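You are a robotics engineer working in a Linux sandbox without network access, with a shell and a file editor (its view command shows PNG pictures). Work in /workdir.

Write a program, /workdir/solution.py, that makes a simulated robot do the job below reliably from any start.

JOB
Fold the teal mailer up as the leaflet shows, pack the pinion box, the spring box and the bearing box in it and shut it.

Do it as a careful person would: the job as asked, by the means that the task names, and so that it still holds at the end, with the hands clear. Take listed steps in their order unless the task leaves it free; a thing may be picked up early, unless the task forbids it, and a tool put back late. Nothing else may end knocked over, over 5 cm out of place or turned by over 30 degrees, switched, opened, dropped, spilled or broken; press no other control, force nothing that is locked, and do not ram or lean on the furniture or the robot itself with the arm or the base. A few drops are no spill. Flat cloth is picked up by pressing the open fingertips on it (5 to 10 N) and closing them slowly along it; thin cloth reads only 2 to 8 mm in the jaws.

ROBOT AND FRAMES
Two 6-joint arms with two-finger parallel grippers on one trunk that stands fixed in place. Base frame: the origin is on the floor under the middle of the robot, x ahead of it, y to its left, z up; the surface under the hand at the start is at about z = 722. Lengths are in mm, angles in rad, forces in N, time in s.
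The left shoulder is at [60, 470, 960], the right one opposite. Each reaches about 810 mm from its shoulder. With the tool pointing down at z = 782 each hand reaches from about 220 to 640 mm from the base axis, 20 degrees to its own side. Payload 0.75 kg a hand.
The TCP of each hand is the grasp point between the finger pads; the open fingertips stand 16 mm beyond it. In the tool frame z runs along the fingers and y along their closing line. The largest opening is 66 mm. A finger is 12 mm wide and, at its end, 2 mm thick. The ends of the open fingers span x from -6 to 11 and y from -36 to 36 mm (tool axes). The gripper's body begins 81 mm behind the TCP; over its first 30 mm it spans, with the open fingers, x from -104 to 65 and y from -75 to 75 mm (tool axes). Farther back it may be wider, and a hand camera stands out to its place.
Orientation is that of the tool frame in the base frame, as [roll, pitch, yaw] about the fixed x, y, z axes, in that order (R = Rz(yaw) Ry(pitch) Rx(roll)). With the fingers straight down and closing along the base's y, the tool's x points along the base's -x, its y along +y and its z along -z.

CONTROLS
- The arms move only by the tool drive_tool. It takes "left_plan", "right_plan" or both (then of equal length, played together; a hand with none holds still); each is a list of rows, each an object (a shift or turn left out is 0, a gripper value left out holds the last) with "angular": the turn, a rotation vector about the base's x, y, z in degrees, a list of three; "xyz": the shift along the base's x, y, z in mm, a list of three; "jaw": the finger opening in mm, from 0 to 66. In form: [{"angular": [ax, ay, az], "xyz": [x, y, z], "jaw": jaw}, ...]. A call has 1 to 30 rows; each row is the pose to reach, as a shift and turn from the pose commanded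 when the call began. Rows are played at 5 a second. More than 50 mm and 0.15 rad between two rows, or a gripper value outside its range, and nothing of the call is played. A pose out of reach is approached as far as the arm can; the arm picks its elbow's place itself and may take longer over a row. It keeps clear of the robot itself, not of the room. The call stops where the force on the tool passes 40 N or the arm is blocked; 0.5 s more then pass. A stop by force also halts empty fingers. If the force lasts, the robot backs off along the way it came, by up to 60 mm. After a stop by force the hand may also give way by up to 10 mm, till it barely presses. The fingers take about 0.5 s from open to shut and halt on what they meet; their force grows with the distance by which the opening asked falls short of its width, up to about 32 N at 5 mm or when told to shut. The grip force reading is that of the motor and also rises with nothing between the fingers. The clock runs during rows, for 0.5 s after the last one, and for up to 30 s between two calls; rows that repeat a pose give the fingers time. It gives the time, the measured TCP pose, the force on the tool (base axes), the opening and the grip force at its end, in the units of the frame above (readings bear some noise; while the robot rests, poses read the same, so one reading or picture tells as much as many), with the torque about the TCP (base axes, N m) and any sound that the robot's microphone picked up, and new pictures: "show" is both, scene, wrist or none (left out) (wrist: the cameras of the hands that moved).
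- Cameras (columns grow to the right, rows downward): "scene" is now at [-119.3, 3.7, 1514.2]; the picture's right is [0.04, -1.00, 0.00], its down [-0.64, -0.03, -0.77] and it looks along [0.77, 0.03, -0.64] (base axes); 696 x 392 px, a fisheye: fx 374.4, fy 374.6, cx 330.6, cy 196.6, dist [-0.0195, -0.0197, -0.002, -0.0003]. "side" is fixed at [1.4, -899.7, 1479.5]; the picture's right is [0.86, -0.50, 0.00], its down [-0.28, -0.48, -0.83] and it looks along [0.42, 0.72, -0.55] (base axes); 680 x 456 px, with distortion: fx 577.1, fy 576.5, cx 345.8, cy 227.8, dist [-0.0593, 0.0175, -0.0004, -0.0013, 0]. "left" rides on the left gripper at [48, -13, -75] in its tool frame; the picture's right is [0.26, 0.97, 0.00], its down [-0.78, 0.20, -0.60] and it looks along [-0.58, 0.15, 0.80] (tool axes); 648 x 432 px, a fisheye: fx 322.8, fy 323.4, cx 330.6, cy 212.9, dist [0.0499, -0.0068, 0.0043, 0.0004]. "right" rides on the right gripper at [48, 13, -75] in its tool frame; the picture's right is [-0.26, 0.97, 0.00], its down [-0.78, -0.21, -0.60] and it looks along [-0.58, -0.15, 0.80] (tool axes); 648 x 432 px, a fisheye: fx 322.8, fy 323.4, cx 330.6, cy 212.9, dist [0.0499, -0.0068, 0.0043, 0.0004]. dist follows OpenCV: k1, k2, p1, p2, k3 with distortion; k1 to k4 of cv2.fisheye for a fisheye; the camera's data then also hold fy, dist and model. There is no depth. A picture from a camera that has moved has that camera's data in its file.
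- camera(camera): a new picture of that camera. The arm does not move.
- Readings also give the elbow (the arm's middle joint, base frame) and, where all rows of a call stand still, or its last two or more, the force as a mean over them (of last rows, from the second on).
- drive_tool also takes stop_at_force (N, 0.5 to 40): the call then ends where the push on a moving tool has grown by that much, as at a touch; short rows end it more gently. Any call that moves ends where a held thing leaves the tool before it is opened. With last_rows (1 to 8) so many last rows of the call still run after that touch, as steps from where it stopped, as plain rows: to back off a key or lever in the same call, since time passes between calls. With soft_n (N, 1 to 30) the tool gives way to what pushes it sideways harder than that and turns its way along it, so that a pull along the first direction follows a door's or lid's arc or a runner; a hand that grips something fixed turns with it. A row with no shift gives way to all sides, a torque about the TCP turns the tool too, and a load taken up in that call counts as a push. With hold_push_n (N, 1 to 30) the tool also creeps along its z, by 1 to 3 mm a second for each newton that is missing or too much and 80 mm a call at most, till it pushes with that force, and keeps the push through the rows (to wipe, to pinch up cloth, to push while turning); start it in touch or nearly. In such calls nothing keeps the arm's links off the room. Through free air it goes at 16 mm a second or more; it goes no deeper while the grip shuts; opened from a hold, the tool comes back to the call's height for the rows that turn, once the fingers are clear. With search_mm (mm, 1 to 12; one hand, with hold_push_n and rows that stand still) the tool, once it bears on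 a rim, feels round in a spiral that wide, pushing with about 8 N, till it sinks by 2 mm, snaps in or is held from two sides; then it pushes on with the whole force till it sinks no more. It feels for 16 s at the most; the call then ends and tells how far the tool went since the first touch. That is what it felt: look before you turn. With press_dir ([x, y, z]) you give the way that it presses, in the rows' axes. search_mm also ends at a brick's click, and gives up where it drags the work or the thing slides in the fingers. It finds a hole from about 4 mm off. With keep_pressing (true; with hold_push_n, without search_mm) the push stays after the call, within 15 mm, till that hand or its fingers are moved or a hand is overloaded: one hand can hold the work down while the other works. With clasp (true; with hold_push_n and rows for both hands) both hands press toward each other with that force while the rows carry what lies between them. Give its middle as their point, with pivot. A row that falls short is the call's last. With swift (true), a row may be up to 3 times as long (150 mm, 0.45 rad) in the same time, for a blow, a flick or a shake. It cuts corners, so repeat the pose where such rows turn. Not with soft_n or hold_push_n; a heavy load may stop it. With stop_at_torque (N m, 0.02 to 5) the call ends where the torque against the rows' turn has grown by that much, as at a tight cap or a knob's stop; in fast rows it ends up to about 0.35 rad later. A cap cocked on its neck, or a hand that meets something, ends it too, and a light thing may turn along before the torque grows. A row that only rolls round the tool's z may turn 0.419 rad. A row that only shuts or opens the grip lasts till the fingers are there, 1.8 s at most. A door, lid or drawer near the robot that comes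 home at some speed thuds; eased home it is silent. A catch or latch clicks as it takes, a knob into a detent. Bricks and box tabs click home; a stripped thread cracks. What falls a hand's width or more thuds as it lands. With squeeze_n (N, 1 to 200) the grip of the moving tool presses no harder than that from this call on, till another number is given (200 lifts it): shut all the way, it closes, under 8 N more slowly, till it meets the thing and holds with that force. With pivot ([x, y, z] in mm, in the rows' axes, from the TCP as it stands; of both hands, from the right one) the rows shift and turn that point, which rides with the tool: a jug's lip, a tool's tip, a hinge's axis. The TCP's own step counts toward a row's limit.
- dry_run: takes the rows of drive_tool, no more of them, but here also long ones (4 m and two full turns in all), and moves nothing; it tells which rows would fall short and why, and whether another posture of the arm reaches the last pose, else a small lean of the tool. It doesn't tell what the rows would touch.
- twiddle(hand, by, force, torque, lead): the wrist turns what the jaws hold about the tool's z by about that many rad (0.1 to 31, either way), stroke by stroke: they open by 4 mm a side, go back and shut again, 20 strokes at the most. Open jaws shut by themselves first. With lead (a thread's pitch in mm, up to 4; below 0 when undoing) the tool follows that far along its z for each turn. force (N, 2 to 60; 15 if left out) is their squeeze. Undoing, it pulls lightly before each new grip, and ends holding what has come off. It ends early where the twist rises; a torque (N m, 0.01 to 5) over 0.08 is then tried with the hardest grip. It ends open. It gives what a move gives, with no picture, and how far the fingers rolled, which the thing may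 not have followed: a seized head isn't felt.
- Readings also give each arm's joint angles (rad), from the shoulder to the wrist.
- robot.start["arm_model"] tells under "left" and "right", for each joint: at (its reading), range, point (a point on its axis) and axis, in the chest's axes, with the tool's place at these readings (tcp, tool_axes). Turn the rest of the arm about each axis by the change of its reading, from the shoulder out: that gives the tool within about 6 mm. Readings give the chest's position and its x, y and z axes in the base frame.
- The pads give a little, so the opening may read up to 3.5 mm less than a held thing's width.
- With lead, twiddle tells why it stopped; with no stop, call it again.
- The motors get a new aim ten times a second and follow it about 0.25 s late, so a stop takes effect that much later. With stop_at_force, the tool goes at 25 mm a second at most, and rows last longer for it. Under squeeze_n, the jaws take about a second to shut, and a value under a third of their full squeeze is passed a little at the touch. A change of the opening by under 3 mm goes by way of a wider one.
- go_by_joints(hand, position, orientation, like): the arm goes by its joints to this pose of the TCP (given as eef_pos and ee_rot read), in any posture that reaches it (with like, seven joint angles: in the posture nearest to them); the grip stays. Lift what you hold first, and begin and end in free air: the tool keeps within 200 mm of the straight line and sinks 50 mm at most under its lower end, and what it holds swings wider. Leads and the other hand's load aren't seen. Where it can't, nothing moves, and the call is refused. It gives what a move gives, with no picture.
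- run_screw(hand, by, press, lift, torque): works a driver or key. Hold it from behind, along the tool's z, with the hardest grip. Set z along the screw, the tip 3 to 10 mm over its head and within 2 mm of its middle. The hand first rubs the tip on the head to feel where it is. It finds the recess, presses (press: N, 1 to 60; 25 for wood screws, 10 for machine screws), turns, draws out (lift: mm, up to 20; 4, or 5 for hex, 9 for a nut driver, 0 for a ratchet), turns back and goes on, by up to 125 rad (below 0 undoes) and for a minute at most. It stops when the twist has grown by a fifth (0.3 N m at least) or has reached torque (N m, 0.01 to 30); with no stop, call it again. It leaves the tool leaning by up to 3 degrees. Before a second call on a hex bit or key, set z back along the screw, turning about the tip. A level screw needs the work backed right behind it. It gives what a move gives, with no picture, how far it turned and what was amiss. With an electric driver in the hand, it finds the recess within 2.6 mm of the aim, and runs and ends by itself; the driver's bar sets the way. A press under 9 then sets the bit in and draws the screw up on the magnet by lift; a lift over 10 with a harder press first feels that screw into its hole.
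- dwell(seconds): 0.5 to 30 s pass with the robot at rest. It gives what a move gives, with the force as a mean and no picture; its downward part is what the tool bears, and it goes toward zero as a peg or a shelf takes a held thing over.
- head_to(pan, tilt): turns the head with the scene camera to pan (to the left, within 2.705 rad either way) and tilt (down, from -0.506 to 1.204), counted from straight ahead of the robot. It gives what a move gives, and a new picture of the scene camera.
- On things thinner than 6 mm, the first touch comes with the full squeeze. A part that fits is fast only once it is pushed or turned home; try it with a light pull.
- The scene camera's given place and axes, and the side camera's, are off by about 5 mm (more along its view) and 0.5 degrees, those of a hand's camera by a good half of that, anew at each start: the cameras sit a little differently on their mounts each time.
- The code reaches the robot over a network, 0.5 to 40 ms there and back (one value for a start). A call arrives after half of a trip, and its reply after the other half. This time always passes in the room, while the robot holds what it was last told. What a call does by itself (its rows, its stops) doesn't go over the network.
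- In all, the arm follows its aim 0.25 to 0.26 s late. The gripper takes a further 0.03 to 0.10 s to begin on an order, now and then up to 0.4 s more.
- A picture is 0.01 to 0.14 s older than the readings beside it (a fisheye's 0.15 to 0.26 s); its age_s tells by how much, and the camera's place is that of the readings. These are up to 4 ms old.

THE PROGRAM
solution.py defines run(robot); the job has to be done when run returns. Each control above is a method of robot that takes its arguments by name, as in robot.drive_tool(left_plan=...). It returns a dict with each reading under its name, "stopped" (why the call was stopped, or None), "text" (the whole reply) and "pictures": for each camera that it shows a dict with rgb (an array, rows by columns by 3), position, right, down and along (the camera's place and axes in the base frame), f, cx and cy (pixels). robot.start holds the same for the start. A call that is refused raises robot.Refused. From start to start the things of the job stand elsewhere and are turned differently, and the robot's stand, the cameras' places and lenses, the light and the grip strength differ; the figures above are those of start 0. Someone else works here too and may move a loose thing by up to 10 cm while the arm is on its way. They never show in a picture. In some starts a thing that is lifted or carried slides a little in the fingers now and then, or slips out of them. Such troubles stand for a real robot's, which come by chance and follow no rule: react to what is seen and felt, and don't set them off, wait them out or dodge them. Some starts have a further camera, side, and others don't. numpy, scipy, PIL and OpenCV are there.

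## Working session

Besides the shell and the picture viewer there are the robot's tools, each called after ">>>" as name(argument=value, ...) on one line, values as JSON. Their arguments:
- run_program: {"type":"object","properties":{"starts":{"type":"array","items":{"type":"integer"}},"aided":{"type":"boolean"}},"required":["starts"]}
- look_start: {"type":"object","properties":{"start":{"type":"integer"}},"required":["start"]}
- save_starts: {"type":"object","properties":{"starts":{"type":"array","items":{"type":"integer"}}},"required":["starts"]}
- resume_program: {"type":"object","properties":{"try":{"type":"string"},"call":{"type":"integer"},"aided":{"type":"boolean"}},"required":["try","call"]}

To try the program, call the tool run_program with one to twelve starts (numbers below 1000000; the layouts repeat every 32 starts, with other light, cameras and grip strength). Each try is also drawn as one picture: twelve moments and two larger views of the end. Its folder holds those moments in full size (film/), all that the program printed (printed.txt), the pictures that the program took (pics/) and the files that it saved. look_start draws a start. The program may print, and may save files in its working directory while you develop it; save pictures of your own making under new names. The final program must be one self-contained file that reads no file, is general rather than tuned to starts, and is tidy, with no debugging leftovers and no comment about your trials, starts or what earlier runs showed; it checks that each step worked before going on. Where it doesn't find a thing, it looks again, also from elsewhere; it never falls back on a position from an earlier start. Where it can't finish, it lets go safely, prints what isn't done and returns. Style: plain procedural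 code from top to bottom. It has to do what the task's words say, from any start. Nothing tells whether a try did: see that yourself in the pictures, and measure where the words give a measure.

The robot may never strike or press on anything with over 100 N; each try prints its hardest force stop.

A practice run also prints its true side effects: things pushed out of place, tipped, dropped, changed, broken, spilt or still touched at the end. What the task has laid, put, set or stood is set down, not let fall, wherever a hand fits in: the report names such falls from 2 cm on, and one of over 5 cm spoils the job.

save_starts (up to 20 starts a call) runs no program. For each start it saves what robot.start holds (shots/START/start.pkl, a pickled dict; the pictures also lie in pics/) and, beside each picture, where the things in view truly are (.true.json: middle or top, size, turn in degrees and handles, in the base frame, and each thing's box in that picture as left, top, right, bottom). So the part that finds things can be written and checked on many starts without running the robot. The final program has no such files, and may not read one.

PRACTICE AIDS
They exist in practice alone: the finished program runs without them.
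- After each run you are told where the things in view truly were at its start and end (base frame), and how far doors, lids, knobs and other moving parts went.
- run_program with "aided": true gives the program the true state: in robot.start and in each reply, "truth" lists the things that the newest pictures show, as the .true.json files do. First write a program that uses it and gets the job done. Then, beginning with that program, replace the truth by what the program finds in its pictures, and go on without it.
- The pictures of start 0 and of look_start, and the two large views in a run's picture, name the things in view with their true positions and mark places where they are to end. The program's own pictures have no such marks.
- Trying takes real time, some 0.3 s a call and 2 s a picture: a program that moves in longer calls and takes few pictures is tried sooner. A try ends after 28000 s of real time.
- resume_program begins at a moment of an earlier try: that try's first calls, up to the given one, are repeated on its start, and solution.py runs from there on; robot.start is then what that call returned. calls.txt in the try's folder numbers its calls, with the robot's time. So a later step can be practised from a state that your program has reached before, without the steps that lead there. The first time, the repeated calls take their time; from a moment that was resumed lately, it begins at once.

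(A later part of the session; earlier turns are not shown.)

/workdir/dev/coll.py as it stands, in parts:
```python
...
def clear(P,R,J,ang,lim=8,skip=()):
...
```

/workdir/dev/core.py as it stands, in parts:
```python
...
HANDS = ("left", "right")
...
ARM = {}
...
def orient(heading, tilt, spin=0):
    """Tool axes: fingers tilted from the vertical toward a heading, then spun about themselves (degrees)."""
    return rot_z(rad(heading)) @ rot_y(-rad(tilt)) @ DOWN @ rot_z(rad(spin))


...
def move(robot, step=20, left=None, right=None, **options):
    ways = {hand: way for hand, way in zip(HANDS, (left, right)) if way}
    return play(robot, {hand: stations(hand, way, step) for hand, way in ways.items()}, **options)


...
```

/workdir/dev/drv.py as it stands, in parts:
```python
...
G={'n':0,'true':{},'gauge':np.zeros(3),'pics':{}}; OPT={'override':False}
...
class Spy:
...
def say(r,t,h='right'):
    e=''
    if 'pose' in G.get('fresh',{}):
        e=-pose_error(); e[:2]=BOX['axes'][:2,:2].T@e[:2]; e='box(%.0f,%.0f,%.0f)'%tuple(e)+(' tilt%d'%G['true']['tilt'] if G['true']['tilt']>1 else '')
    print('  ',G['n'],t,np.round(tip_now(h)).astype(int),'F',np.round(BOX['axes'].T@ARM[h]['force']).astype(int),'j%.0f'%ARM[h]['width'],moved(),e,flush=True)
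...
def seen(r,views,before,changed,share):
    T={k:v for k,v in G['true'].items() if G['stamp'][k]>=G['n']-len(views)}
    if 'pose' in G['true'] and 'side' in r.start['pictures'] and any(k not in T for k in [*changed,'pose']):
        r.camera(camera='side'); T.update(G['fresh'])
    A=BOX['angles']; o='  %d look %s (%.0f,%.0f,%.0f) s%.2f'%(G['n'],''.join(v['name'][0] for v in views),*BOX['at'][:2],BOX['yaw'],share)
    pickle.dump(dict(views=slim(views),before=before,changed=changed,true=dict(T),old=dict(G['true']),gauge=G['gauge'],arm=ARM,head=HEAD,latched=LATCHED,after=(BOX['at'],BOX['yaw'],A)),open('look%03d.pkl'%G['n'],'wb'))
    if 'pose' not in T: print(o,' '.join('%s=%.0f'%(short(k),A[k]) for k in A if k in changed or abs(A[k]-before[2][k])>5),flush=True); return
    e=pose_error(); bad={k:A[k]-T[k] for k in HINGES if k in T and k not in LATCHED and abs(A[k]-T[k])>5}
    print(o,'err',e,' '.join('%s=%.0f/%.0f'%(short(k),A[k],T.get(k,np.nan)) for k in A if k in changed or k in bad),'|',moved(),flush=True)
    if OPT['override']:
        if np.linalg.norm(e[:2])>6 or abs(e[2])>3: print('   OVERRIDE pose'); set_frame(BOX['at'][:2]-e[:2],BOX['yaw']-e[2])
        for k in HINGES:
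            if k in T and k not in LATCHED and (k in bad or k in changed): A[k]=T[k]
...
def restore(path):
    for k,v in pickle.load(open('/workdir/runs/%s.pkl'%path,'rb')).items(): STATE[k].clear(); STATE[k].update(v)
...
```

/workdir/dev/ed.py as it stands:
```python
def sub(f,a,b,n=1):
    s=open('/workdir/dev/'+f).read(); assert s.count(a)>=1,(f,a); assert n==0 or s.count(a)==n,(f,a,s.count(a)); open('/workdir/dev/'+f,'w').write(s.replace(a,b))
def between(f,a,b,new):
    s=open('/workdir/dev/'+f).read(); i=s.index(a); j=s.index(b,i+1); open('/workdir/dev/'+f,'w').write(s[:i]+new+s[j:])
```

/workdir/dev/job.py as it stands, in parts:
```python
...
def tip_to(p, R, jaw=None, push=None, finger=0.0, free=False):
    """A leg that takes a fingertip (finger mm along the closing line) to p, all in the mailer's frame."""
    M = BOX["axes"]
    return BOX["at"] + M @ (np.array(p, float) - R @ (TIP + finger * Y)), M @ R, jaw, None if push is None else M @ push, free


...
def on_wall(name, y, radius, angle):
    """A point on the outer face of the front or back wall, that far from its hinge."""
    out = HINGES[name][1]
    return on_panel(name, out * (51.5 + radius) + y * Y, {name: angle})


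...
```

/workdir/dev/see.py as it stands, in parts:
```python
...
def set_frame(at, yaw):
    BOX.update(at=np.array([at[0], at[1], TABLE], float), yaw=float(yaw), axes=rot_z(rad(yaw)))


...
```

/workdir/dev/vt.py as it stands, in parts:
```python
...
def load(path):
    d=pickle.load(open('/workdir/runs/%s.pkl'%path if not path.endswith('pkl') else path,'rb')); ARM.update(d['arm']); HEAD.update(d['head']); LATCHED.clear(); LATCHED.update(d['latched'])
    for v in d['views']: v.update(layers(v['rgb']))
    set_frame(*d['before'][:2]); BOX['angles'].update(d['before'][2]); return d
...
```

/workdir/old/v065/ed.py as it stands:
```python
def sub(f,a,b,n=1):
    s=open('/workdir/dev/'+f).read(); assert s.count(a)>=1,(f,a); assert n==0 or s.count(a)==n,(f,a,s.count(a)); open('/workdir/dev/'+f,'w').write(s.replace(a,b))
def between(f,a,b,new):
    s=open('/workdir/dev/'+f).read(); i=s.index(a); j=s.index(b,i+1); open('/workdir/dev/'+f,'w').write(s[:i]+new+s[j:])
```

```bash
cd /workdir; sed -n '/== 7/,/== 9/p' runs/065_start13/log.txt | cut -c1-220; grep -n "== 8" -A9 runs/065_start{14,24,29,21}/log.txt | grep -E "clamped|rolled|RI=" | cut -c1-200; grep -A3 "#### 309 " runs/065_start31/texts.txt | cut -c1-400;  grep -A22 "#### 309 " runs/065_start31/texts.txt | cut -c1-200 | tail -20
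```

```text
== 7 turning the mailer round
  271 look sl (399,148,1) s0.82 err [0.2 0.9 0.9]  | 
   274 wall held [-12  80  35] F [ 2 -1  4] j8  box(-0,-1,-1)
   276 turned [-11  80  38] F [ 12 -13   2] j8  box(0,1,-1)
  282 look slr (384,114,177) s0.79 err [-0.6  0.5 -0.1] lid=7/1 | 
MARK m7 call 282 t=485
== 8 the right ears
  286 look sr (384,115,177) s0.84 err [-0.1  1.  -0. ]  | 
  292 look sl (385,114,177) s0.90 err [ 0.4  0.6 -0.1]  | LT=94 LI=85
   295 clamped [ -30 -180    2] F [ 5 -4 20] j61  box(0,1,0)
   NOTE 296 stopped in row 8 (left hand): the force on the tool passed its limit at 40 N (the readings are from after the stop); the commanded pose is now the measured one
Trying again: stopped in row 8 (left hand): the force on the tool passed its limit at 40 N (the readings are from after the stop); the commanded pose is now the measured one
  304 look sl (385,115,177) s0.81 err [0.  0.7 0.5] lid=7/1 RI=6/nan | front=85 RI=7
  308 look sl (385,115,177) s0.87 err [0.4 1.3 0.6] LW=4/-1 | 
   314 clamped [ -29 -179    3] F [ 6 -4 21] j60  box(0,1,-1)
   315 rolled [ -29 -175   21] F [ 4 -5 20] j56 RI=44 box(0,1,-1)
  320 look sl (385,115,177) s0.85 err [0.8 0.5 0.6] LW=4/-1 RI=18/17 | RI=17
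   NOTE 325 stopped in row 5 (left hand): the arm was blocked (hand on something outside); the commanded pose is now the measured one
Trying again: stopped in row 5 (left hand): the arm was blocked (hand on something outside); the commanded pose is now the measured one
  332 look sl (398,114,170) s0.28 err [-3.6  1.   3.3] LW=4/-1 RBE=-10/35 | RBE=35
  336 look sl (401,113,167) s0.88 err [-0.3  0.1  0.3] RBE=-2/35 | 
   trim left [ 1.4 -1.1  2.1] -> [ 3.3 -0.   1. ]
   344 ear over [ 27 -56  22] F [-11   0   0] j0 RBE=146 box(-0,0,-1)
  349 look sl (401,114,166) s0.81 err [-0.   0.7 -0.1] back=92/91 RBE=84/87 | RBE=87
   354 ear over [-30 -55  19] F [10 -1  4] j0 RFE=146 box(-3,-0,-2)
  360 look sl (405,114,164) s0.84 err [ 0.2  1.7 -0.1] front=85/85 RFE=87/88 | RFE=88
MARK m8 call 360 t=639
== 9 the right wall
runs/065_start14/log.txt-91-   289 clamped [ -29 -180    2] F [ 7 -4 21] j60  box(0,0,0)
runs/065_start14/log.txt-92-   290 rolled [ -29 -172   19] F [ 6 -4 16] j51 RFE=-40 RI=6 box(0,0,0)
runs/065_start14/log.txt-93-  295 look sl (384,117,177) s0.96 err [-0.3  1.2 -0.8] RI=7/6 | RFE=-34
runs/065_start24/log.txt-92-   310 clamped [ -30 -180    1] F [ 8 -5 22] j63  box(1,-0,1)
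runs/065_start24/log.txt-93-   311 rolled [ -31 -177   20] F [ 7 -6 21] j56 front=86 RI=38 box(1,-0,1)
runs/065_start24/log.txt-94-  316 look sl (388,112,177) s0.90 err [ 1.2  0.1 -0.6] front=91/85 RI=15/14 | RI=14
runs/065_start29/log.txt-89-   302 clamped [ -28 -180    1] F [ 6 -3 22] j61  box(1,-0,0)
runs/065_start29/log.txt-90-   303 rolled [ -29 -174   21] F [ 5 -5 19] j58 front=89 RI=37 box(1,-0,0)
runs/065_start29/log.txt-91-  308 look sl (383,111,177) s0.90 err [-0.3 -0.1 -0.2] RI=12/13 | RI=13
runs/065_start21/log.txt-93-   311 clamped [ -30 -178    2] F [ 5 -4 24] j62  box(-0,-0,0)
runs/065_start21/log.txt-94-   312 rolled [ -31 -172   21] F [ 4 -6 20] j61 RFE=-50 RT=6 RI=35 box(-0,-0,0)
runs/065_start21/log.txt-95-  317 look sl (384,115,176) s0.92 err [-0.9  0.3 -0.3] RI=16/12 | RFE=-34 RT=1 RI=12
#### 309 drive_tool
clock: 502.9
left_eef_pos: [425.9, 284.7, 764.7]
left_ee_rot: [2.553, -0.002, -3.112]
left_ee_rot: [2.553, -0.002, -3.112]
left_ft_force: [4.6, -3.4, 2.5]
left_ft_torque: [-0.52, -0.15, -0.08]
left_gripper_width: 51.8
left_grasp_force: 0.0
left_joint angles: [0.675, 0.771, 0.0, 1.539, -0.457, 1.271, 0.941]
left_elbow: [257.0, 312.0, 1133.0]
right_eef_pos: [398.9, 42.1, 792.7]
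right_ee_rot: [2.045, 0.033, 3.126]
right_ft_force: [-2.0, -2.2, 0.7]
right_ft_torque: [-0.03, 0.0, -0.05]
right_gripper_width: 0.0
right_grasp_force: 20.3
right_joint angles: [0.787, 0.881, 0.0, 1.518, 1.841, 0.682, -0.785]
right_elbow: [249.9, -279.1, 1105.0]
left joints allow a turn about the tool's z of: [4.014, -2.094]
chest position: [-0.1, 0.0, 960.1]
chest axes: [[1.0, -0.0001, 0.0002], [0.0001, 1.0, 0.0], [-0.0002, 0.0, 1.0]]
head pan, tilt: [0.099, 0.951]
stops so far: 1, the hardest at 40 N
```

```bash
cd /workdir; cat dev/mont.py; ls runs/065_start13/pics | sed -n '1,400p' | tr '\n' ' ' | tail -c 900; grep -h -E "rolled|clamped" runs/065_start{14,24,29,21}/log.txt | cut -c1-120
```

```text
import sys
from PIL import Image, ImageDraw
def mont(files,out,cols=3,scale=1.0,crop=None):
    ims=[Image.open(f).convert('RGB') for f in files]
    if crop: ims=[i.crop(crop) for i in ims]
    ims=[i.resize((int(i.width*scale),int(i.height*scale)),Image.LANCZOS) for i in ims]
    w=max(i.width for i in ims);h=max(i.height for i in ims)
    cols=min(cols,len(ims)); rows=(len(ims)+cols-1)//cols
    W=Image.new('RGB',(w*cols,h*rows))
    for k,i in enumerate(ims):
        ImageDraw.Draw(i).text((3,3),files[k].split('/')[-1],fill=(255,255,0))
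        W.paste(i,(w*(k%cols),h*(k//cols)))
    W.save(out)
if __name__=='__main__':
    a=sys.argv[1:]; cols=int(a[0]); scale=float(a[1]); crop=None; a=a[2:]
    if ',' in a[0]: crop=tuple(int(v) for v in a[0].split(',')); a=a[1:]
    mont(a,'/tmp/m.png',cols,scale,crop)
_left.png 361_scene.json 361_scene.png 362_left.json 362_left.png 365_scene.json 365_scene.png 366_left.json 366_left.png 379_scene.json 379_scene.png 380_left.json 380_left.png 391_scene.json 391_scene.png 392_left.json 392_left.png 401_scene.json 401_scene.png 402_left.json 402_left.png 423_scene.json 423_scene.png 424_left.json 424_left.png 425_side.json 425_side.png 427_scene.json 427_scene.png 428_left.json 428_left.png 429_side.json 429_side.png 447_scene.json 447_scene.png 448_left.json 448_left.png 449_side.json 449_side.png 451_scene.json 451_scene.png 452_left.json 452_left.png 453_side.json 453_side.png 461_scene.json 461_scene.png 462_left.json 462_left.png 463_side.json 463_side.png 481_scene.json 481_scene.png 482_left.json 482_left.png 483_side.json 483_side.png 485_scene.json 485_scene.png 486_left.json 486_left.png 487_side.json 487_side.png 488_scene.json 488_scene.png    58 clamped [ 79 100   2] F [-2  7 21] j59  box(-0,2,-0)
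   59 rolled [78 94 21] F [-3  7 18] j48 LBE=50 box(-0,1,-0)
   86 clamped [ 30 179   2] F [-3  9 20] j61  box(0,-0,0)
   87 rolled [ 30 173  23] F [-5 11 17] j56 LI=40 box(1,-1,0)
   153 clamped [-80  28   2] F [-3  0 20] j65  box(-0,-1,0)
   154 rolled [-75  28  22] F [-6  3 18] j59 front=38 back=86 box(-0,-1,0)
   289 clamped [ -29 -180    2] F [ 7 -4 21] j60  box(0,0,0)
   290 rolled [ -29 -172   19] F [ 6 -4 16] j51 RFE=-40 RI=6 box(0,0,0)
   62 clamped [ 77 100   1] F [-6  4 20] j58  box(-1,2,-0)
   63 rolled [77 96 20] F [-4  4 17] j46 LBE=46 box(-1,-1,1)
   91 clamped [ 28 180   2] F [-3  7 22] j61  box(-0,-0,0)
   92 rolled [ 28 174  22] F [-4  8 16] j56 LI=39 box(2,-1,1)
   159 clamped [-81  31   1] F [-5  5 25] j62  box(-1,-1,-0)
   160 rolled [-76  30  18] F [-3  1 14] j51 front=7 back=87 box(-1,-1,1)
   173 clamped [-80  29   1] F [-2  1 23] j64  box(-1,-1,-0)
   174 rolled [-75  28  21] F [-5  3 19] j57 front=44 box(0,-1,-0)
   310 clamped [ -30 -180    1] F [ 8 -5 22] j63  box(1,-0,1)
   311 rolled [ -31 -177   20] F [ 7 -6 21] j56 front=86 RI=38 box(1,-0,1)
   62 clamped [ 75 100   2] F [-6  2 21] j55  box(-0,-1,-0)
   63 rolled [75 94 21] F [-2  2 19] j48 LBE=50 box(-0,-1,-0)
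   95 clamped [ 28 180   1] F [-7  3 20] j59  box(1,-1,1)
   96 rolled [ 28 173  22] F [-4  5 20] j56 LI=40 box(2,-1,1)
   162 clamped [-82  29   2] F [-9  5 20] j63  box(-2,-1,0)
   163 rolled [-77  30  22] F [-7  3 19] j58 front=38 back=86 box(-2,-1,0)
   302 clamped [ -28 -180    1] F [ 6 -3 22] j61  box(1,-0,0)
   303 rolled [ -29 -174   21] F [ 5 -5 19] j58 front=89 RI=37 box(1,-0,0)
   61 clamped [ 78 100   2] F [-2  8 20] j57  box(-0,1,-0)
   62 rolled [78 94 21] F [ 0  6 17] j49 LBE=50 box(-0,1,-0)
   89 clamped [ 29 179   2] F [-2  7 18] j61  box(1,1,1)
   90 rolled [ 29 173  22] F [-3  7 16] j56 LI=39 box(3,-1,1)
   162 clamped [-81  28   2] F [-8  6 21] j64  box(-0,-1,1)
   163 rolled [-75  28  22] F [-8  5 20] j61 front=40 back=86 box(-0,-1,1)
   311 clamped [ -30 -178    2] F [ 5 -4 24] j62  box(-0,-0,0)
   312 rolled [ -31 -172   21] F [ 4 -6 20] j61 RFE=-50 RT=6 RI=35 box(-0,-0,0)
```

```bash
cd /workdir; for s in 13 14 24 29 21 31 3; do echo "-- $s"; grep -E "scooped|curled|upright|die|down |pinched \[.*I=|[RL]I=[0-9]+/" runs/065_start$s/log.txt | grep -v wing | sed -E 's/F \[[^]]*\]//; s/box\(.*//; s/look.*err \[[^]]*\]/look/; s/\[[^]]*\]//; s/ j[0-9]+//' | awk '{$1="";printf "%s |",$0} END{print ""}' | cut -c1-700; done; for n in 321 322 323 324 325; do grep -A4 "#### $n " runs/065_start13/texts.txt | cut -c1-200 | tr '\n' ' '; echo; done
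```

```text
-- 13
 look LI=16/16 | LI=16 | scooped LO=10 LT=4 LI=23 | curled LO=91 LT=61 LI=43 | upright LW=-2 LO=89 LT=35 LI=23 | die LT=65 LI=38 | down LT=99 LI=55 | pinched LT=68 LI=112 | look lid=7/1 RI=6/nan | front=85 RI=7 | look LW=4/-1 RI=18/17 | RI=17 | scooped RO=9 RT=4 RI=24 | curled RO=90 RT=17 RI=87 | upright RO=89 RT=7 RI=53 | die RT=14 RI=91 | down RI=138 | pinched RT=57 RI=122 | look RO=48/nan RI=88/73 | RO=58 RT=33 RI=73 | look RT=20/nan RI=91/73 | | upright RO=52 | die RFE=81 RO=43 RT=76 RI=43 | down front=88 RFE=73 RO=16 RT=153 RI=-30 | pinched RT=126 RI=46 | look RT=83/nan RI=29/nan | | scooped | curled | upright | die RT=117 RI=20 | down RFE=94 RBE=94 RO=1 RT=132 RI=40 | pinched RT=116 RI
-- 14
 look LI=15/15 | LI=15 | scooped LFE=90 LO=10 LT=4 LI=22 | curled LO=91 LT=64 LI=42 | upright LW=-1 LO=87 LT=37 | die LO=90 LT=65 LI=36 | down LT=96 LI=52 | pinched LT=70 LI=110 | look RI=7/6 | RFE=-34 | scooped RO=12 RT=6 RI=14 | curled RO=90 RT=79 RI=24 | upright RO=84 RT=51 | die RO=90 RT=84 RI=19 | down RT=98 RI=56 | pinched RFE=90 RT=69 RI=111 |
-- 24
 look LI=15/14 | LI=14 | scooped LFE=91 LO=10 LT=5 LI=22 | curled LFE=96 LO=92 LT=65 LI=39 | upright LW=-1 LO=87 LT=38 | die LO=90 LT=66 LI=33 | down LT=98 LI=54 | pinched LT=70 LI=110 | look front=91/85 RI=15/14 | RI=14 | scooped RFE=93 RO=11 RT=5 RI=22 | curled RO=90 RT=62 RI=40 | upright RO=85 RT=38 | die RO=90 RT=62 RI=34 | down RFE=90 RT=96 RI=58 | pinched RT=70 RI=110 |
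-- 29
 look LI=16/15 | LI=15 | scooped LO=10 LT=4 LI=22 | curled LFE=95 LBE=96 LO=91 LT=66 LI=41 | upright LW=-1 LO=86 LT=39 | die LO=90 LT=67 LI=34 | down LT=99 LI=54 | pinched LT=70 LI=110 | look RI=12/13 | RI=13 | scooped RO=10 RT=5 RI=20 | curled RO=90 RT=63 RI=41 | upright RO=86 RT=38 | die RO=90 RT=67 RI=34 | down RT=98 RI=57 | pinched RFE=90 RT=70 RI=110 |
-- 21
 look LI=15/15 | LI=15 | scooped LO=10 LT=5 LI=22 | curled LO=90 LT=61 LI=43 | upright back=83 LW=5 LO=80 LT=43 LI=26 | die LBE=90 LO=90 LT=72 LI=35 | down LT=92 LI=69 | pinched LT=71 LI=109 | look RI=16/12 | RFE=-34 RT=1 RI=12 | scooped RO=11 RT=5 RI=20 | curled RO=90 RT=66 RI=37 | upright RO=83 RT=43 RI=20 | die RBE=90 RO=90 RT=68 RI=32 | down RT=94 RI=58 | pinched RFE=90 RT=69 RI=111 | pinched RT=74 RI=106 |
-- 31
 look LI=16/16 | LI=16 | scooped LFE=88 LO=10 LT=4 LI=23 | curled LO=90 LT=62 LI=43 | upright LW=-2 LO=86 LT=36 | die LO=90 LT=63 LI=37 | down LT=98 LI=54 | pinched LT=68 LI=112 | look RI=9/nan | front=85 RI=8 | scooped RO=13 RT=6 RI=15 | curled RO=90 RT=76 RI=26 | upright RBE=89 RO=85 RT=49 | die RO=90 RT=79 RI=21 | down RT=96 RI=58 | pinched RFE=90 RT=69 RI=111 |
-- 3
 look LI=15/16 | LI=16 | scooped LO=10 LT=4 LI=23 | curled LFE=90 LO=90 LT=62 LI=44 | upright LW=-1 LO=89 LT=36 LI=23 | die LFE=90 LT=65 LI=40 | down LT=99 LI=59 | pinched LT=69 LI=111 | look lid=7/1 RI=7/nan | front=85 RI=7 | scooped RO=13 RT=6 RI=15 | curled RO=90 RT=78 RI=24 | upright RO=85 RT=50 | die RO=90 RT=82 RI=19 | down RFE=90 RT=96 RI=60 | pinched RT=74 RI=107 |
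#### 321 drive_tool clock: 537.1 left_eef_pos: [279.1, 266.3, 823.0] left_ee_rot: [-2.291, 0.143, 2.876] left_ft_force: [1.9, 0.1, 2.9] 
#### 322 drive_tool clock: 538.9 left_eef_pos: [269.2, 244.5, 753.8] left_ee_rot: [-2.274, 0.012, -3.072] left_ft_force: [-2.5, 1.8, 4.3] 
#### 323 drive_tool clock: 539.6 left_eef_pos: [272.0, 243.2, 750.8] left_ee_rot: [-2.267, 0.004, -3.055] left_ft_force: [-2.6, 2.9, 5.3] 
#### 324 drive_tool clock: 543.6 left_eef_pos: [394.0, 232.1, 744.6] left_ee_rot: [-2.311, -0.025, 2.574] left_ft_force: [-7.6, 20.5, 8.7] 
#### 325 drive_tool clock: 545.2 left_eef_pos: [394.8, 228.9, 749.3] left_ee_rot: [-2.325, -0.007, 2.588] left_ft_force: [-6.2, 1.1, 2.7] 
```

```bash
cd /workdir; for d in runs/064_start{9,14,20,24,29} runs/065_start*; do echo "-- $d $(sed -n '/== 2/,/== 3/p' $d/log.txt | grep -E "look sr" | head -1 | cut -c1-60)"; sed -n '/== 2/,/== 3/p' $d/log.txt | grep -E " up |lifted|crease 10|look slr" | sed -E 's/ j[0-9]+//' | cut -c1-150; done
```

```text
-- runs/064_start9   96 look sr (333,78,20) s0.94 err [ 0.8  1.6 -0.5]  | 
   108 lifted [ 71 101  25] F [ 0 -1  3] back=49 LBE=15 box(-2,2,0)
   115 up [-14  43 133] F [1 2 4] back=114 lid=11 box(1,-1,-2)
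   117 crease 10 140 [25 23 39] F [ 5 -1  3] back=136 lid=2 LBE=-3 RBE=-3 box(1,-1,-2)
  133 look slr (331,78,21) s0.93 err [-0.7 -0.1 -0.1] back=91/92 LBE=-29/-30 RBE=-30/nan RW=-8/nan | back=92 lid=-3 LBE=-30 RBE=-32 RW=-9
-- runs/064_start14   98 look sr (333,86,20) s0.94 err [ 0.1  0.6 -0.4]  | 
   109 lifted [ 70 104  25] F [1 1 4] back=49 box(-0,1,0)
   115 up [-14  42 136] F [ 3 -2  5] back=115 lid=13 box(4,-3,-4) tilt2
   117 crease 10 140 [18 20 44] F [2 0 7] back=139 lid=2 LBE=-10 RBE=-9 box(4,-3,-3)
  130 look slr (327,87,23) s0.92 err [-1.   0.4 -0.5] back=92/93 LBE=-35/-36 RBE=-35/nan RW=-8/nan | back=93 lid=-7 LBE=-36 RBE=-38 RW=-9
-- runs/064_start20   133 look sr (327,168,20) s0.94 err [ 1.9  1.8 -0.6]  | 
   145 lifted [ 69 102  26] F [ 1 -3  4] back=50 box(-3,1,1)
   152 up [-15  42 135] F [4 0 5] back=115 lid=10 box(-0,-0,-2)
   154 crease 10 140 [24 25 39] F [5 0 4] back=137 lid=2 LBE=-4 RBE=-5 box(-0,-0,-2)
  170 look slr (326,169,21) s0.90 err [ 3.   2.7 -0.6] back=91/93 LBE=-35/-32 RBE=-34/nan RW=-8/-9 | back=93 lid=-5 LBE=-32 RBE=-35 RW=-9
-- runs/064_start24   98 look sr (334,199,21) s0.93 err [ 2.   1.7 -1. ]  | 
   110 lifted [ 71 100  26] F [ 2 -2  3] back=49 box(-2,1,1)
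   117 up [-13  41 137] F [ 3 -1  4] back=114 lid=10 box(2,-1,-2)
   119 crease 10 140 [23 25 40] F [4 1 4] back=137 lid=1 LBE=-5 RBE=-5 box(2,-1,-2)
  133 look slr (332,198,21) s0.90 err [-0.8  0.4  0.1] back=91/92 LBE=-36/-33 RBE=-33/-36 RW=-7/-9 | back=92 lid=-5 LBE=-33 RBE=-36 RW=-9
-- runs/064_start29   97 look sr (338,176,21) s0.92 err [-0.2  1.2 -0.2]  | 
   108 lifted [ 70 101  25] F [ 0 -1  4] back=50 box(-1,0,1)
   115 up [-14  41 135] F [4 0 4] back=115 lid=12 box(2,-2,-3) tilt2
   117 crease 10 140 [23 24 40] F [4 1 4] back=138 lid=1 LBE=-8 RBE=-7 box(1,-2,-2)
  132 look slr (336,177,21) s0.86 err [0.1 2.3 0.2] back=91/93 LBE=-35/-34 RBE=-36/nan RW=-7/-8 | back=93 lid=-6 LBE=-34 RBE=-36 RW=-8
-- runs/065_start13   107 look sr (336,150,19) s0.92 err [0.6 1.4 0.1]  | 
   119 lifted [ 67 104  27] F [ 1 -2  3] back=49 box(-2,1,-0)
   126 up [-14  42 136] F [ 3 -1  5] back=112 lid=16 box(1,-2,-2) tilt2
   128 crease 10 140 [24 24 41] F [5 0 6] back=136 lid=6 LBE=-3 RBE=-3 box(1,-2,-2)
  144 look slr (334,149,20) s0.84 err [-0.1 -0.2  0.7] back=91/93 LBE=-32/-32 RBE=-32/nan RW=-8/-9 | back=93 lid=-4 LBE=-32 RBE=-34 RW=-9
-- runs/065_start14   96 look sr (333,88,19) s0.93 err [ 0.5  0.8 -0.5]  | 
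   105 lifted [ 68 102  28] F [1 0 4] back=49 box(-1,0,0)
   112 up [-13  40 135] F [ 3 -2  4] back=114 lid=12 box(2,-2,-2) tilt2
   114 crease 10 140 [25 22 40] F [ 4 -1  4] back=136 lid=2 LBE=-3 RBE=-3 box(2,-2,-2)
  130 look slr (332,87,19) s0.91 err [-0.9  0.4  0.1] back=92/93 LBE=-31/-31 RBE=-31/nan RW=-9/nan | back=93 lid=-4 LBE=-31 RBE=-33 RW=-10
-- runs/065_start20   137 look sr (332,169,20) s0.93 err [1.6 1.8 0.2]  | 
   149 lifted [ 67 100  29] F [ 1 -3  3] back=49 box(-2,-0,-0)
   156 up [-15  39 139] F [2 0 5] back=100 lid=32 box(1,-0,-3)
   158 crease 10 140 [12 21 39] F [-1  1  3] back=70 lid=131 LBE=24 RW=-10 box(1,-0,-3)
  168 look slr (339,168,16) s0.45 err [2.8 1.6 0.2] back=103/55 lid=3/84 tuck=3/-3 LBE=-25/24 RBE=-12/nan RW=-11/-10 | back=55 lid=84 tuck=-3 LW=-1
  174 look slr (284,100,84) s0.06 err [-52.8 -66.9  68.4] back=14/55 lid=2/84 LBE=-35/24 RBE=5/nan RW=-14/-10 | 
  180 look slr (288,101,85) s0.16 err [-48.1 -65.4  69.1] front=29/nan back=2/55 lid=4/84 tuck=-1/-3 LFE=105/0 LBE=-45/24 LW=-47/-1 LO=105/0 LT=92/1 L
-- runs/065_start21   99 look sr (333,128,19) s0.94 err [-1.5  0.8 -0.6]  | 
   113 lifted [ 67 100  30] F [ 1 -2  2] back=50 box(1,1,0)
   120 up [-14  38 138] F [2 0 5] back=114 lid=12 box(5,-1,-3) tilt2
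   122 crease 10 140 [23 19 43] F [5 0 5] back=136 lid=2 LBE=-3 RBE=-4 box(4,-1,-3)
  137 look slr (334,127,18) s0.92 err [-0.9  0.7 -0.6] back=92/92 LBE=-32/-34 RBE=-33/nan RW=-9/-10 | back=92 lid=-5 LBE=-34 RBE=-36 RW=-10
-- runs/065_start24   101 look sr (337,194,19) s0.94 err [ 0.8  1.4 -0.2]  | 
   115 lifted [ 65 106  27] F [ 3 -2  4] back=49 box(-4,2,2)
   122 up [-20  43 134] F [4 0 5] back=117 lid=11 box(2,-0,-2) tilt2
   124 crease 10 140 [19 26 39] F [5 0 6] back=140 lid=-0 LBE=-13 RBE=-11 RW=-5 box(1,-0,-2)
  137 look slr (334,193,20) s0.91 err [-0.8  0.4 -0.5] back=91/92 LBE=-34/-34 RBE=-35/nan RW=-8/-9 | back=92 lid=-5 LBE=-34 RBE=-37 RW=-9
-- runs/065_start29   105 look sr (333,178,21) s0.92 err [-0.4  1.4 -0.5]  | 
   117 lifted [ 66 103  28] F [ 1 -2  4] back=49 LBE=16 box(-1,-0,0)
   124 up [-15  42 135] F [ 4 -1  5] back=115 lid=11 box(2,-1,-3) tilt2
   126 crease 10 140 [22 26 39] F [2 3 6] back=139 lid=0 LBE=-9 RBE=-8 box(2,-1,-2)
  141 look slr (331,178,21) s0.86 err [0.2 0.8 0.1] back=90/92 LBE=-34/-32 RBE=-35/nan RW=-6/-8 | back=92 lid=-5 LBE=-32 RBE=-34 RW=-8
-- runs/065_start3   106 look sr (332,96,21) s0.94 err [-0.4  0.3 -0.1]  | 
   117 lifted [ 69 103  29] F [1 2 4] back=49 box(1,-1,-1)
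   124 up [-12  40 137] F [ 4 -2  4] back=113 lid=12 box(4,-3,-3) tilt2
   126 crease 10 140 [24 24 41] F [4 0 4] back=136 lid=2 LBE=-3 RBE=-4 box(4,-3,-3)
  142 look slr (335,95,19) s0.88 err [-0.3  0.3  0.6] back=91/92 LBE=-29/-30 RBE=-29/nan RW=-9/nan | back=92 lid=-4 LBE=-30 RBE=-32 RW=-10
-- runs/065_start31   107 look sr (334,101,20) s0.94 err [1.6 1.  0.2]  | 
   117 lifted [ 68 102  28] F [ 1 -1  3] back=49 box(0,-1,-0)
   124 up [-12  41 136] F [3 0 4] back=114 lid=12 box(5,-3,-4) tilt2
   126 crease 10 140 [26 22 42] F [4 1 6] back=135 lid=-3 LBE=-1 RW=-8 box(4,-2,-4)
  142 look slr (336,100,17) s0.90 err [-0.3  0.9 -0. ] back=91/92 LBE=-29/-30 RBE=-29/nan RW=-7/nan | back=92 lid=-4 LBE=-30 RBE=-32 RW=-7
```

```bash
cd /workdir; ls runs/065_start20/film runs/065_start13/film; ls runs/065_start20/pics/*.png | tail -32 | xargs -n1 basename | tr '\n' ' '; ls runs/065_start13/pics/*.png | xargs -n1 basename | sed -n '95,125p' | tr '\n' ' '; sed -n '150,170p' runs/065_start20/calls.txt | cut -c1-100
```

```text
runs/065_start13/film:
00_0s.png
01_68s.png
02_117s.png
03_228s.png
04_314s.png
05_402s.png
06_490s.png
07_560s.png
08_661s.png
09_737s.png
10_792s.png
11_795s.png

runs/065_start20/film:
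00_0s.png
01_20s.png
02_45s.png
03_77s.png
04_86s.png
05_106s.png
06_128s.png
07_150s.png
08_174s.png
09_226s.png
10_261s.png
11_286s.png
131_right.png 134_scene.png 135_left.png 149_scene.png 150_left.png 153_scene.png 154_right.png 159_scene.png 160_left.png 170_scene.png 171_left.png 172_side.png 185_scene.png 186_left.png 187_right.png 188_side.png 191_scene.png 192_left.png 193_right.png 194_side.png 197_scene.png 198_left.png 199_right.png 200_side.png 204_scene.png 205_left.png 208_scene.png 209_left.png 212_scene.png 213_left.png 214_side.png 216_scene.png 366_left.png 379_scene.png 380_left.png 391_scene.png 392_left.png 401_scene.png 402_left.png 423_scene.png 424_left.png 425_side.png 427_scene.png 428_left.png 429_side.png 447_scene.png 448_left.png 449_side.png 451_scene.png 452_left.png 453_side.png 461_scene.png 462_left.png 463_side.png 481_scene.png 482_left.png 483_side.png 485_scene.png 486_left.png 487_side.png 488_scene.png 150 194.1 s drive_tool
151 195.1 s dwell
152 195.1 s camera
153 195.2 s camera
154 195.8 s camera
155 200.8 s drive_tool
156 205.5 s drive_tool
157 208.1 s drive_tool
158 209.8 s drive_tool
159 211.5 s drive_tool
160 213.2 s drive_tool
161 219.4 s drive_tool
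162 221.9 s drive_tool
163 225.5 s drive_tool
164 226.5 s dwell
165 226.5 s camera
166 226.6 s camera
167 226.7 s camera
168 228.7 s camera
169 232.3 s dwell
170 233.3 s dwell
```

```bash
cd /workdir; ls runs/065_start20 | head -30 | tr '\n' ' '; python3 dev/mont.py 2 1.0 runs/065_start20/pics/170_scene.png runs/065_start20/pics/172_side.png runs/065_start20/pics/185_scene.png runs/065_start20/pics/188_side.png; for n in 155 156 157 158; do grep -A14 "#### $n " runs/065_start20/texts.txt | grep -E "eef_pos|ft_force" | tr '\n' ' '; echo; done;  for n in 151 152 153 154; do grep -A14 "#### $n " runs/064_start20/texts.txt | grep -E "eef_pos|ft_force" | tr '\n' ' '; echo; done
```

```text
calib.pkl calls.txt film film.png log.txt look054.pkl look068.pkl look072.pkl look084.pkl look088.pkl look099.pkl look103.pkl look115.pkl look119.pkl look133.pkl look137.pkl look143.pkl look154.pkl look168.pkl look174.pkl look180.pkl look184.pkl look188.pkl look193.pkl m0.pkl m1.pkl pics printed.txt solution.py texts.txt left_eef_pos: [549.6, 305.6, 756.5] left_ft_force: [-9.6, 1.1, 5.0] right_eef_pos: [327.8, 74.3, 741.0] right_ft_force: [-0.4, -1.1, 21.4] 
left_eef_pos: [320.1, 212.9, 868.0] left_ft_force: [1.6, 1.1, 5.4] right_eef_pos: [328.3, 74.1, 741.0] right_ft_force: [0.0, -2.2, 21.8] 
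left_eef_pos: [352.6, 205.5, 770.9] left_ft_force: [-3.3, 2.2, 0.1] right_eef_pos: [328.3, 74.3, 741.1] right_ft_force: [0.0, -1.5, 21.9] 
left_eef_pos: [349.9, 205.5, 769.0] left_ft_force: [-0.4, 0.3, 3.5] right_eef_pos: [328.3, 74.3, 741.2] right_ft_force: [-0.2, -2.5, 21.9] 
left_eef_pos: [538.4, 309.1, 754.5] left_ft_force: [-9.5, 1.4, 5.0] right_eef_pos: [322.7, 73.9, 741.1] right_ft_force: [-1.4, -3.2, 21.4] 
left_eef_pos: [310.9, 215.5, 863.3] left_ft_force: [3.4, 1.2, 5.4] right_eef_pos: [323.0, 73.8, 741.4] right_ft_force: [-1.9, -4.9, 21.8] 
left_eef_pos: [352.5, 213.0, 770.0] left_ft_force: [0.6, 3.5, -2.5] right_eef_pos: [323.1, 73.9, 741.3] right_ft_force: [-1.8, -3.6, 21.8] 
left_eef_pos: [351.1, 212.8, 768.2] left_ft_force: [4.9, 1.3, 3.4] right_eef_pos: [323.0, 73.9, 741.3] right_ft_force: [-1.2, -4.4, 21.6] 
```

View /tmp/m.png

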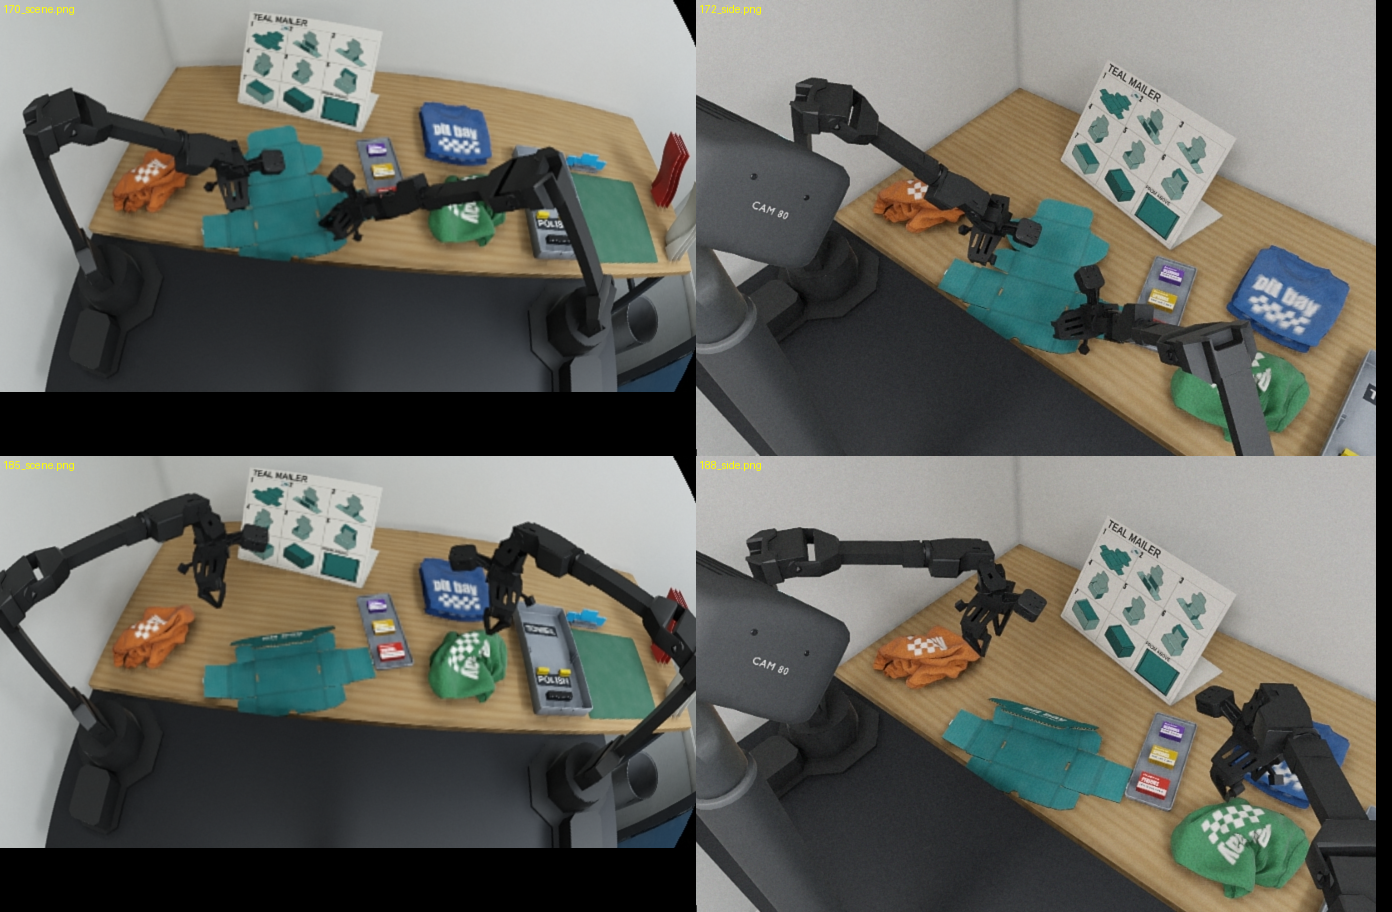

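```bash
cd /workdir; cat >> dev/drv.py <<'E'
def from_look(robot,run,mark_name,n,after=True):
    """state at a look of an earlier run (resume_program at that call)"""
    restore('%s/%s'%(run,mark_name)); L=pickle.load(open('/workdir/runs/%s/look%03d.pkl'%(run,n),'rb'))
    for h in HANDS: ARM[h].clear(); ARM[h].update(L['arm'][h])
    set_frame(L['after'][0],L['after'][1]); BOX['angles'].update(L['after'][2]); LATCHED.update(L['latched']); G['n']=n; G['true'].update(L['old']); G['said']=dict(G['true'])
    if 'hold' in L and L['hold']: BOX['hold']=L['hold']
    return Spy(robot)
E
python3 - <<'E'
import sys; sys.path.insert(0,'/workdir/dev')
from ed import *
sub('drv.py',"latched=LATCHED,after=","latched=LATCHED,hold=BOX.get('hold'),after=")
E
cat > solution.py <<'E'
import sys; sys.path.insert(0,'/workdir/dev')
from drv import *
def run(robot):
    r=from_look(robot,'065_start20','m1',154)
    def leg(radius, angle, y=42, push=None, free=False):
        tilt = np.interp(angle, [10, 40, 120, 140], [45, 55, 55, 45])
        return tip_to(on_wall("back", y, radius, angle), orient(-105, tilt, -90), 0, push, 0, free)
    now=BOX['angles']['back']
    move(r, step=40, left=[leg(185, now + 25, 150, free=True), leg(182, max(7, now - 18), 100), leg(180, max(6, now - 18), 55)])
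    r.camera(camera='side'); print({k:round(v,1) for k,v in G['true'].items() if k in HINGES and abs(v)>1})
    for radius, angle in ((178, 20), (175, 35), (172, 50), (170, 65), (168, 80), (165, 100), (150, 118)):
        move(r, step=22, left=[leg(radius, angle)]); r.camera(camera='side'); say(r,'%d'%angle,'left'); print('     ',G['true']['back'],G['true']['lid'],G['true']['tuck'],G['true'].get('right wing'),G['true'].get('right back ear'),G['true'].get('left back ear'))
    r.camera(camera='scene')
E
```

```text
(no output)
```

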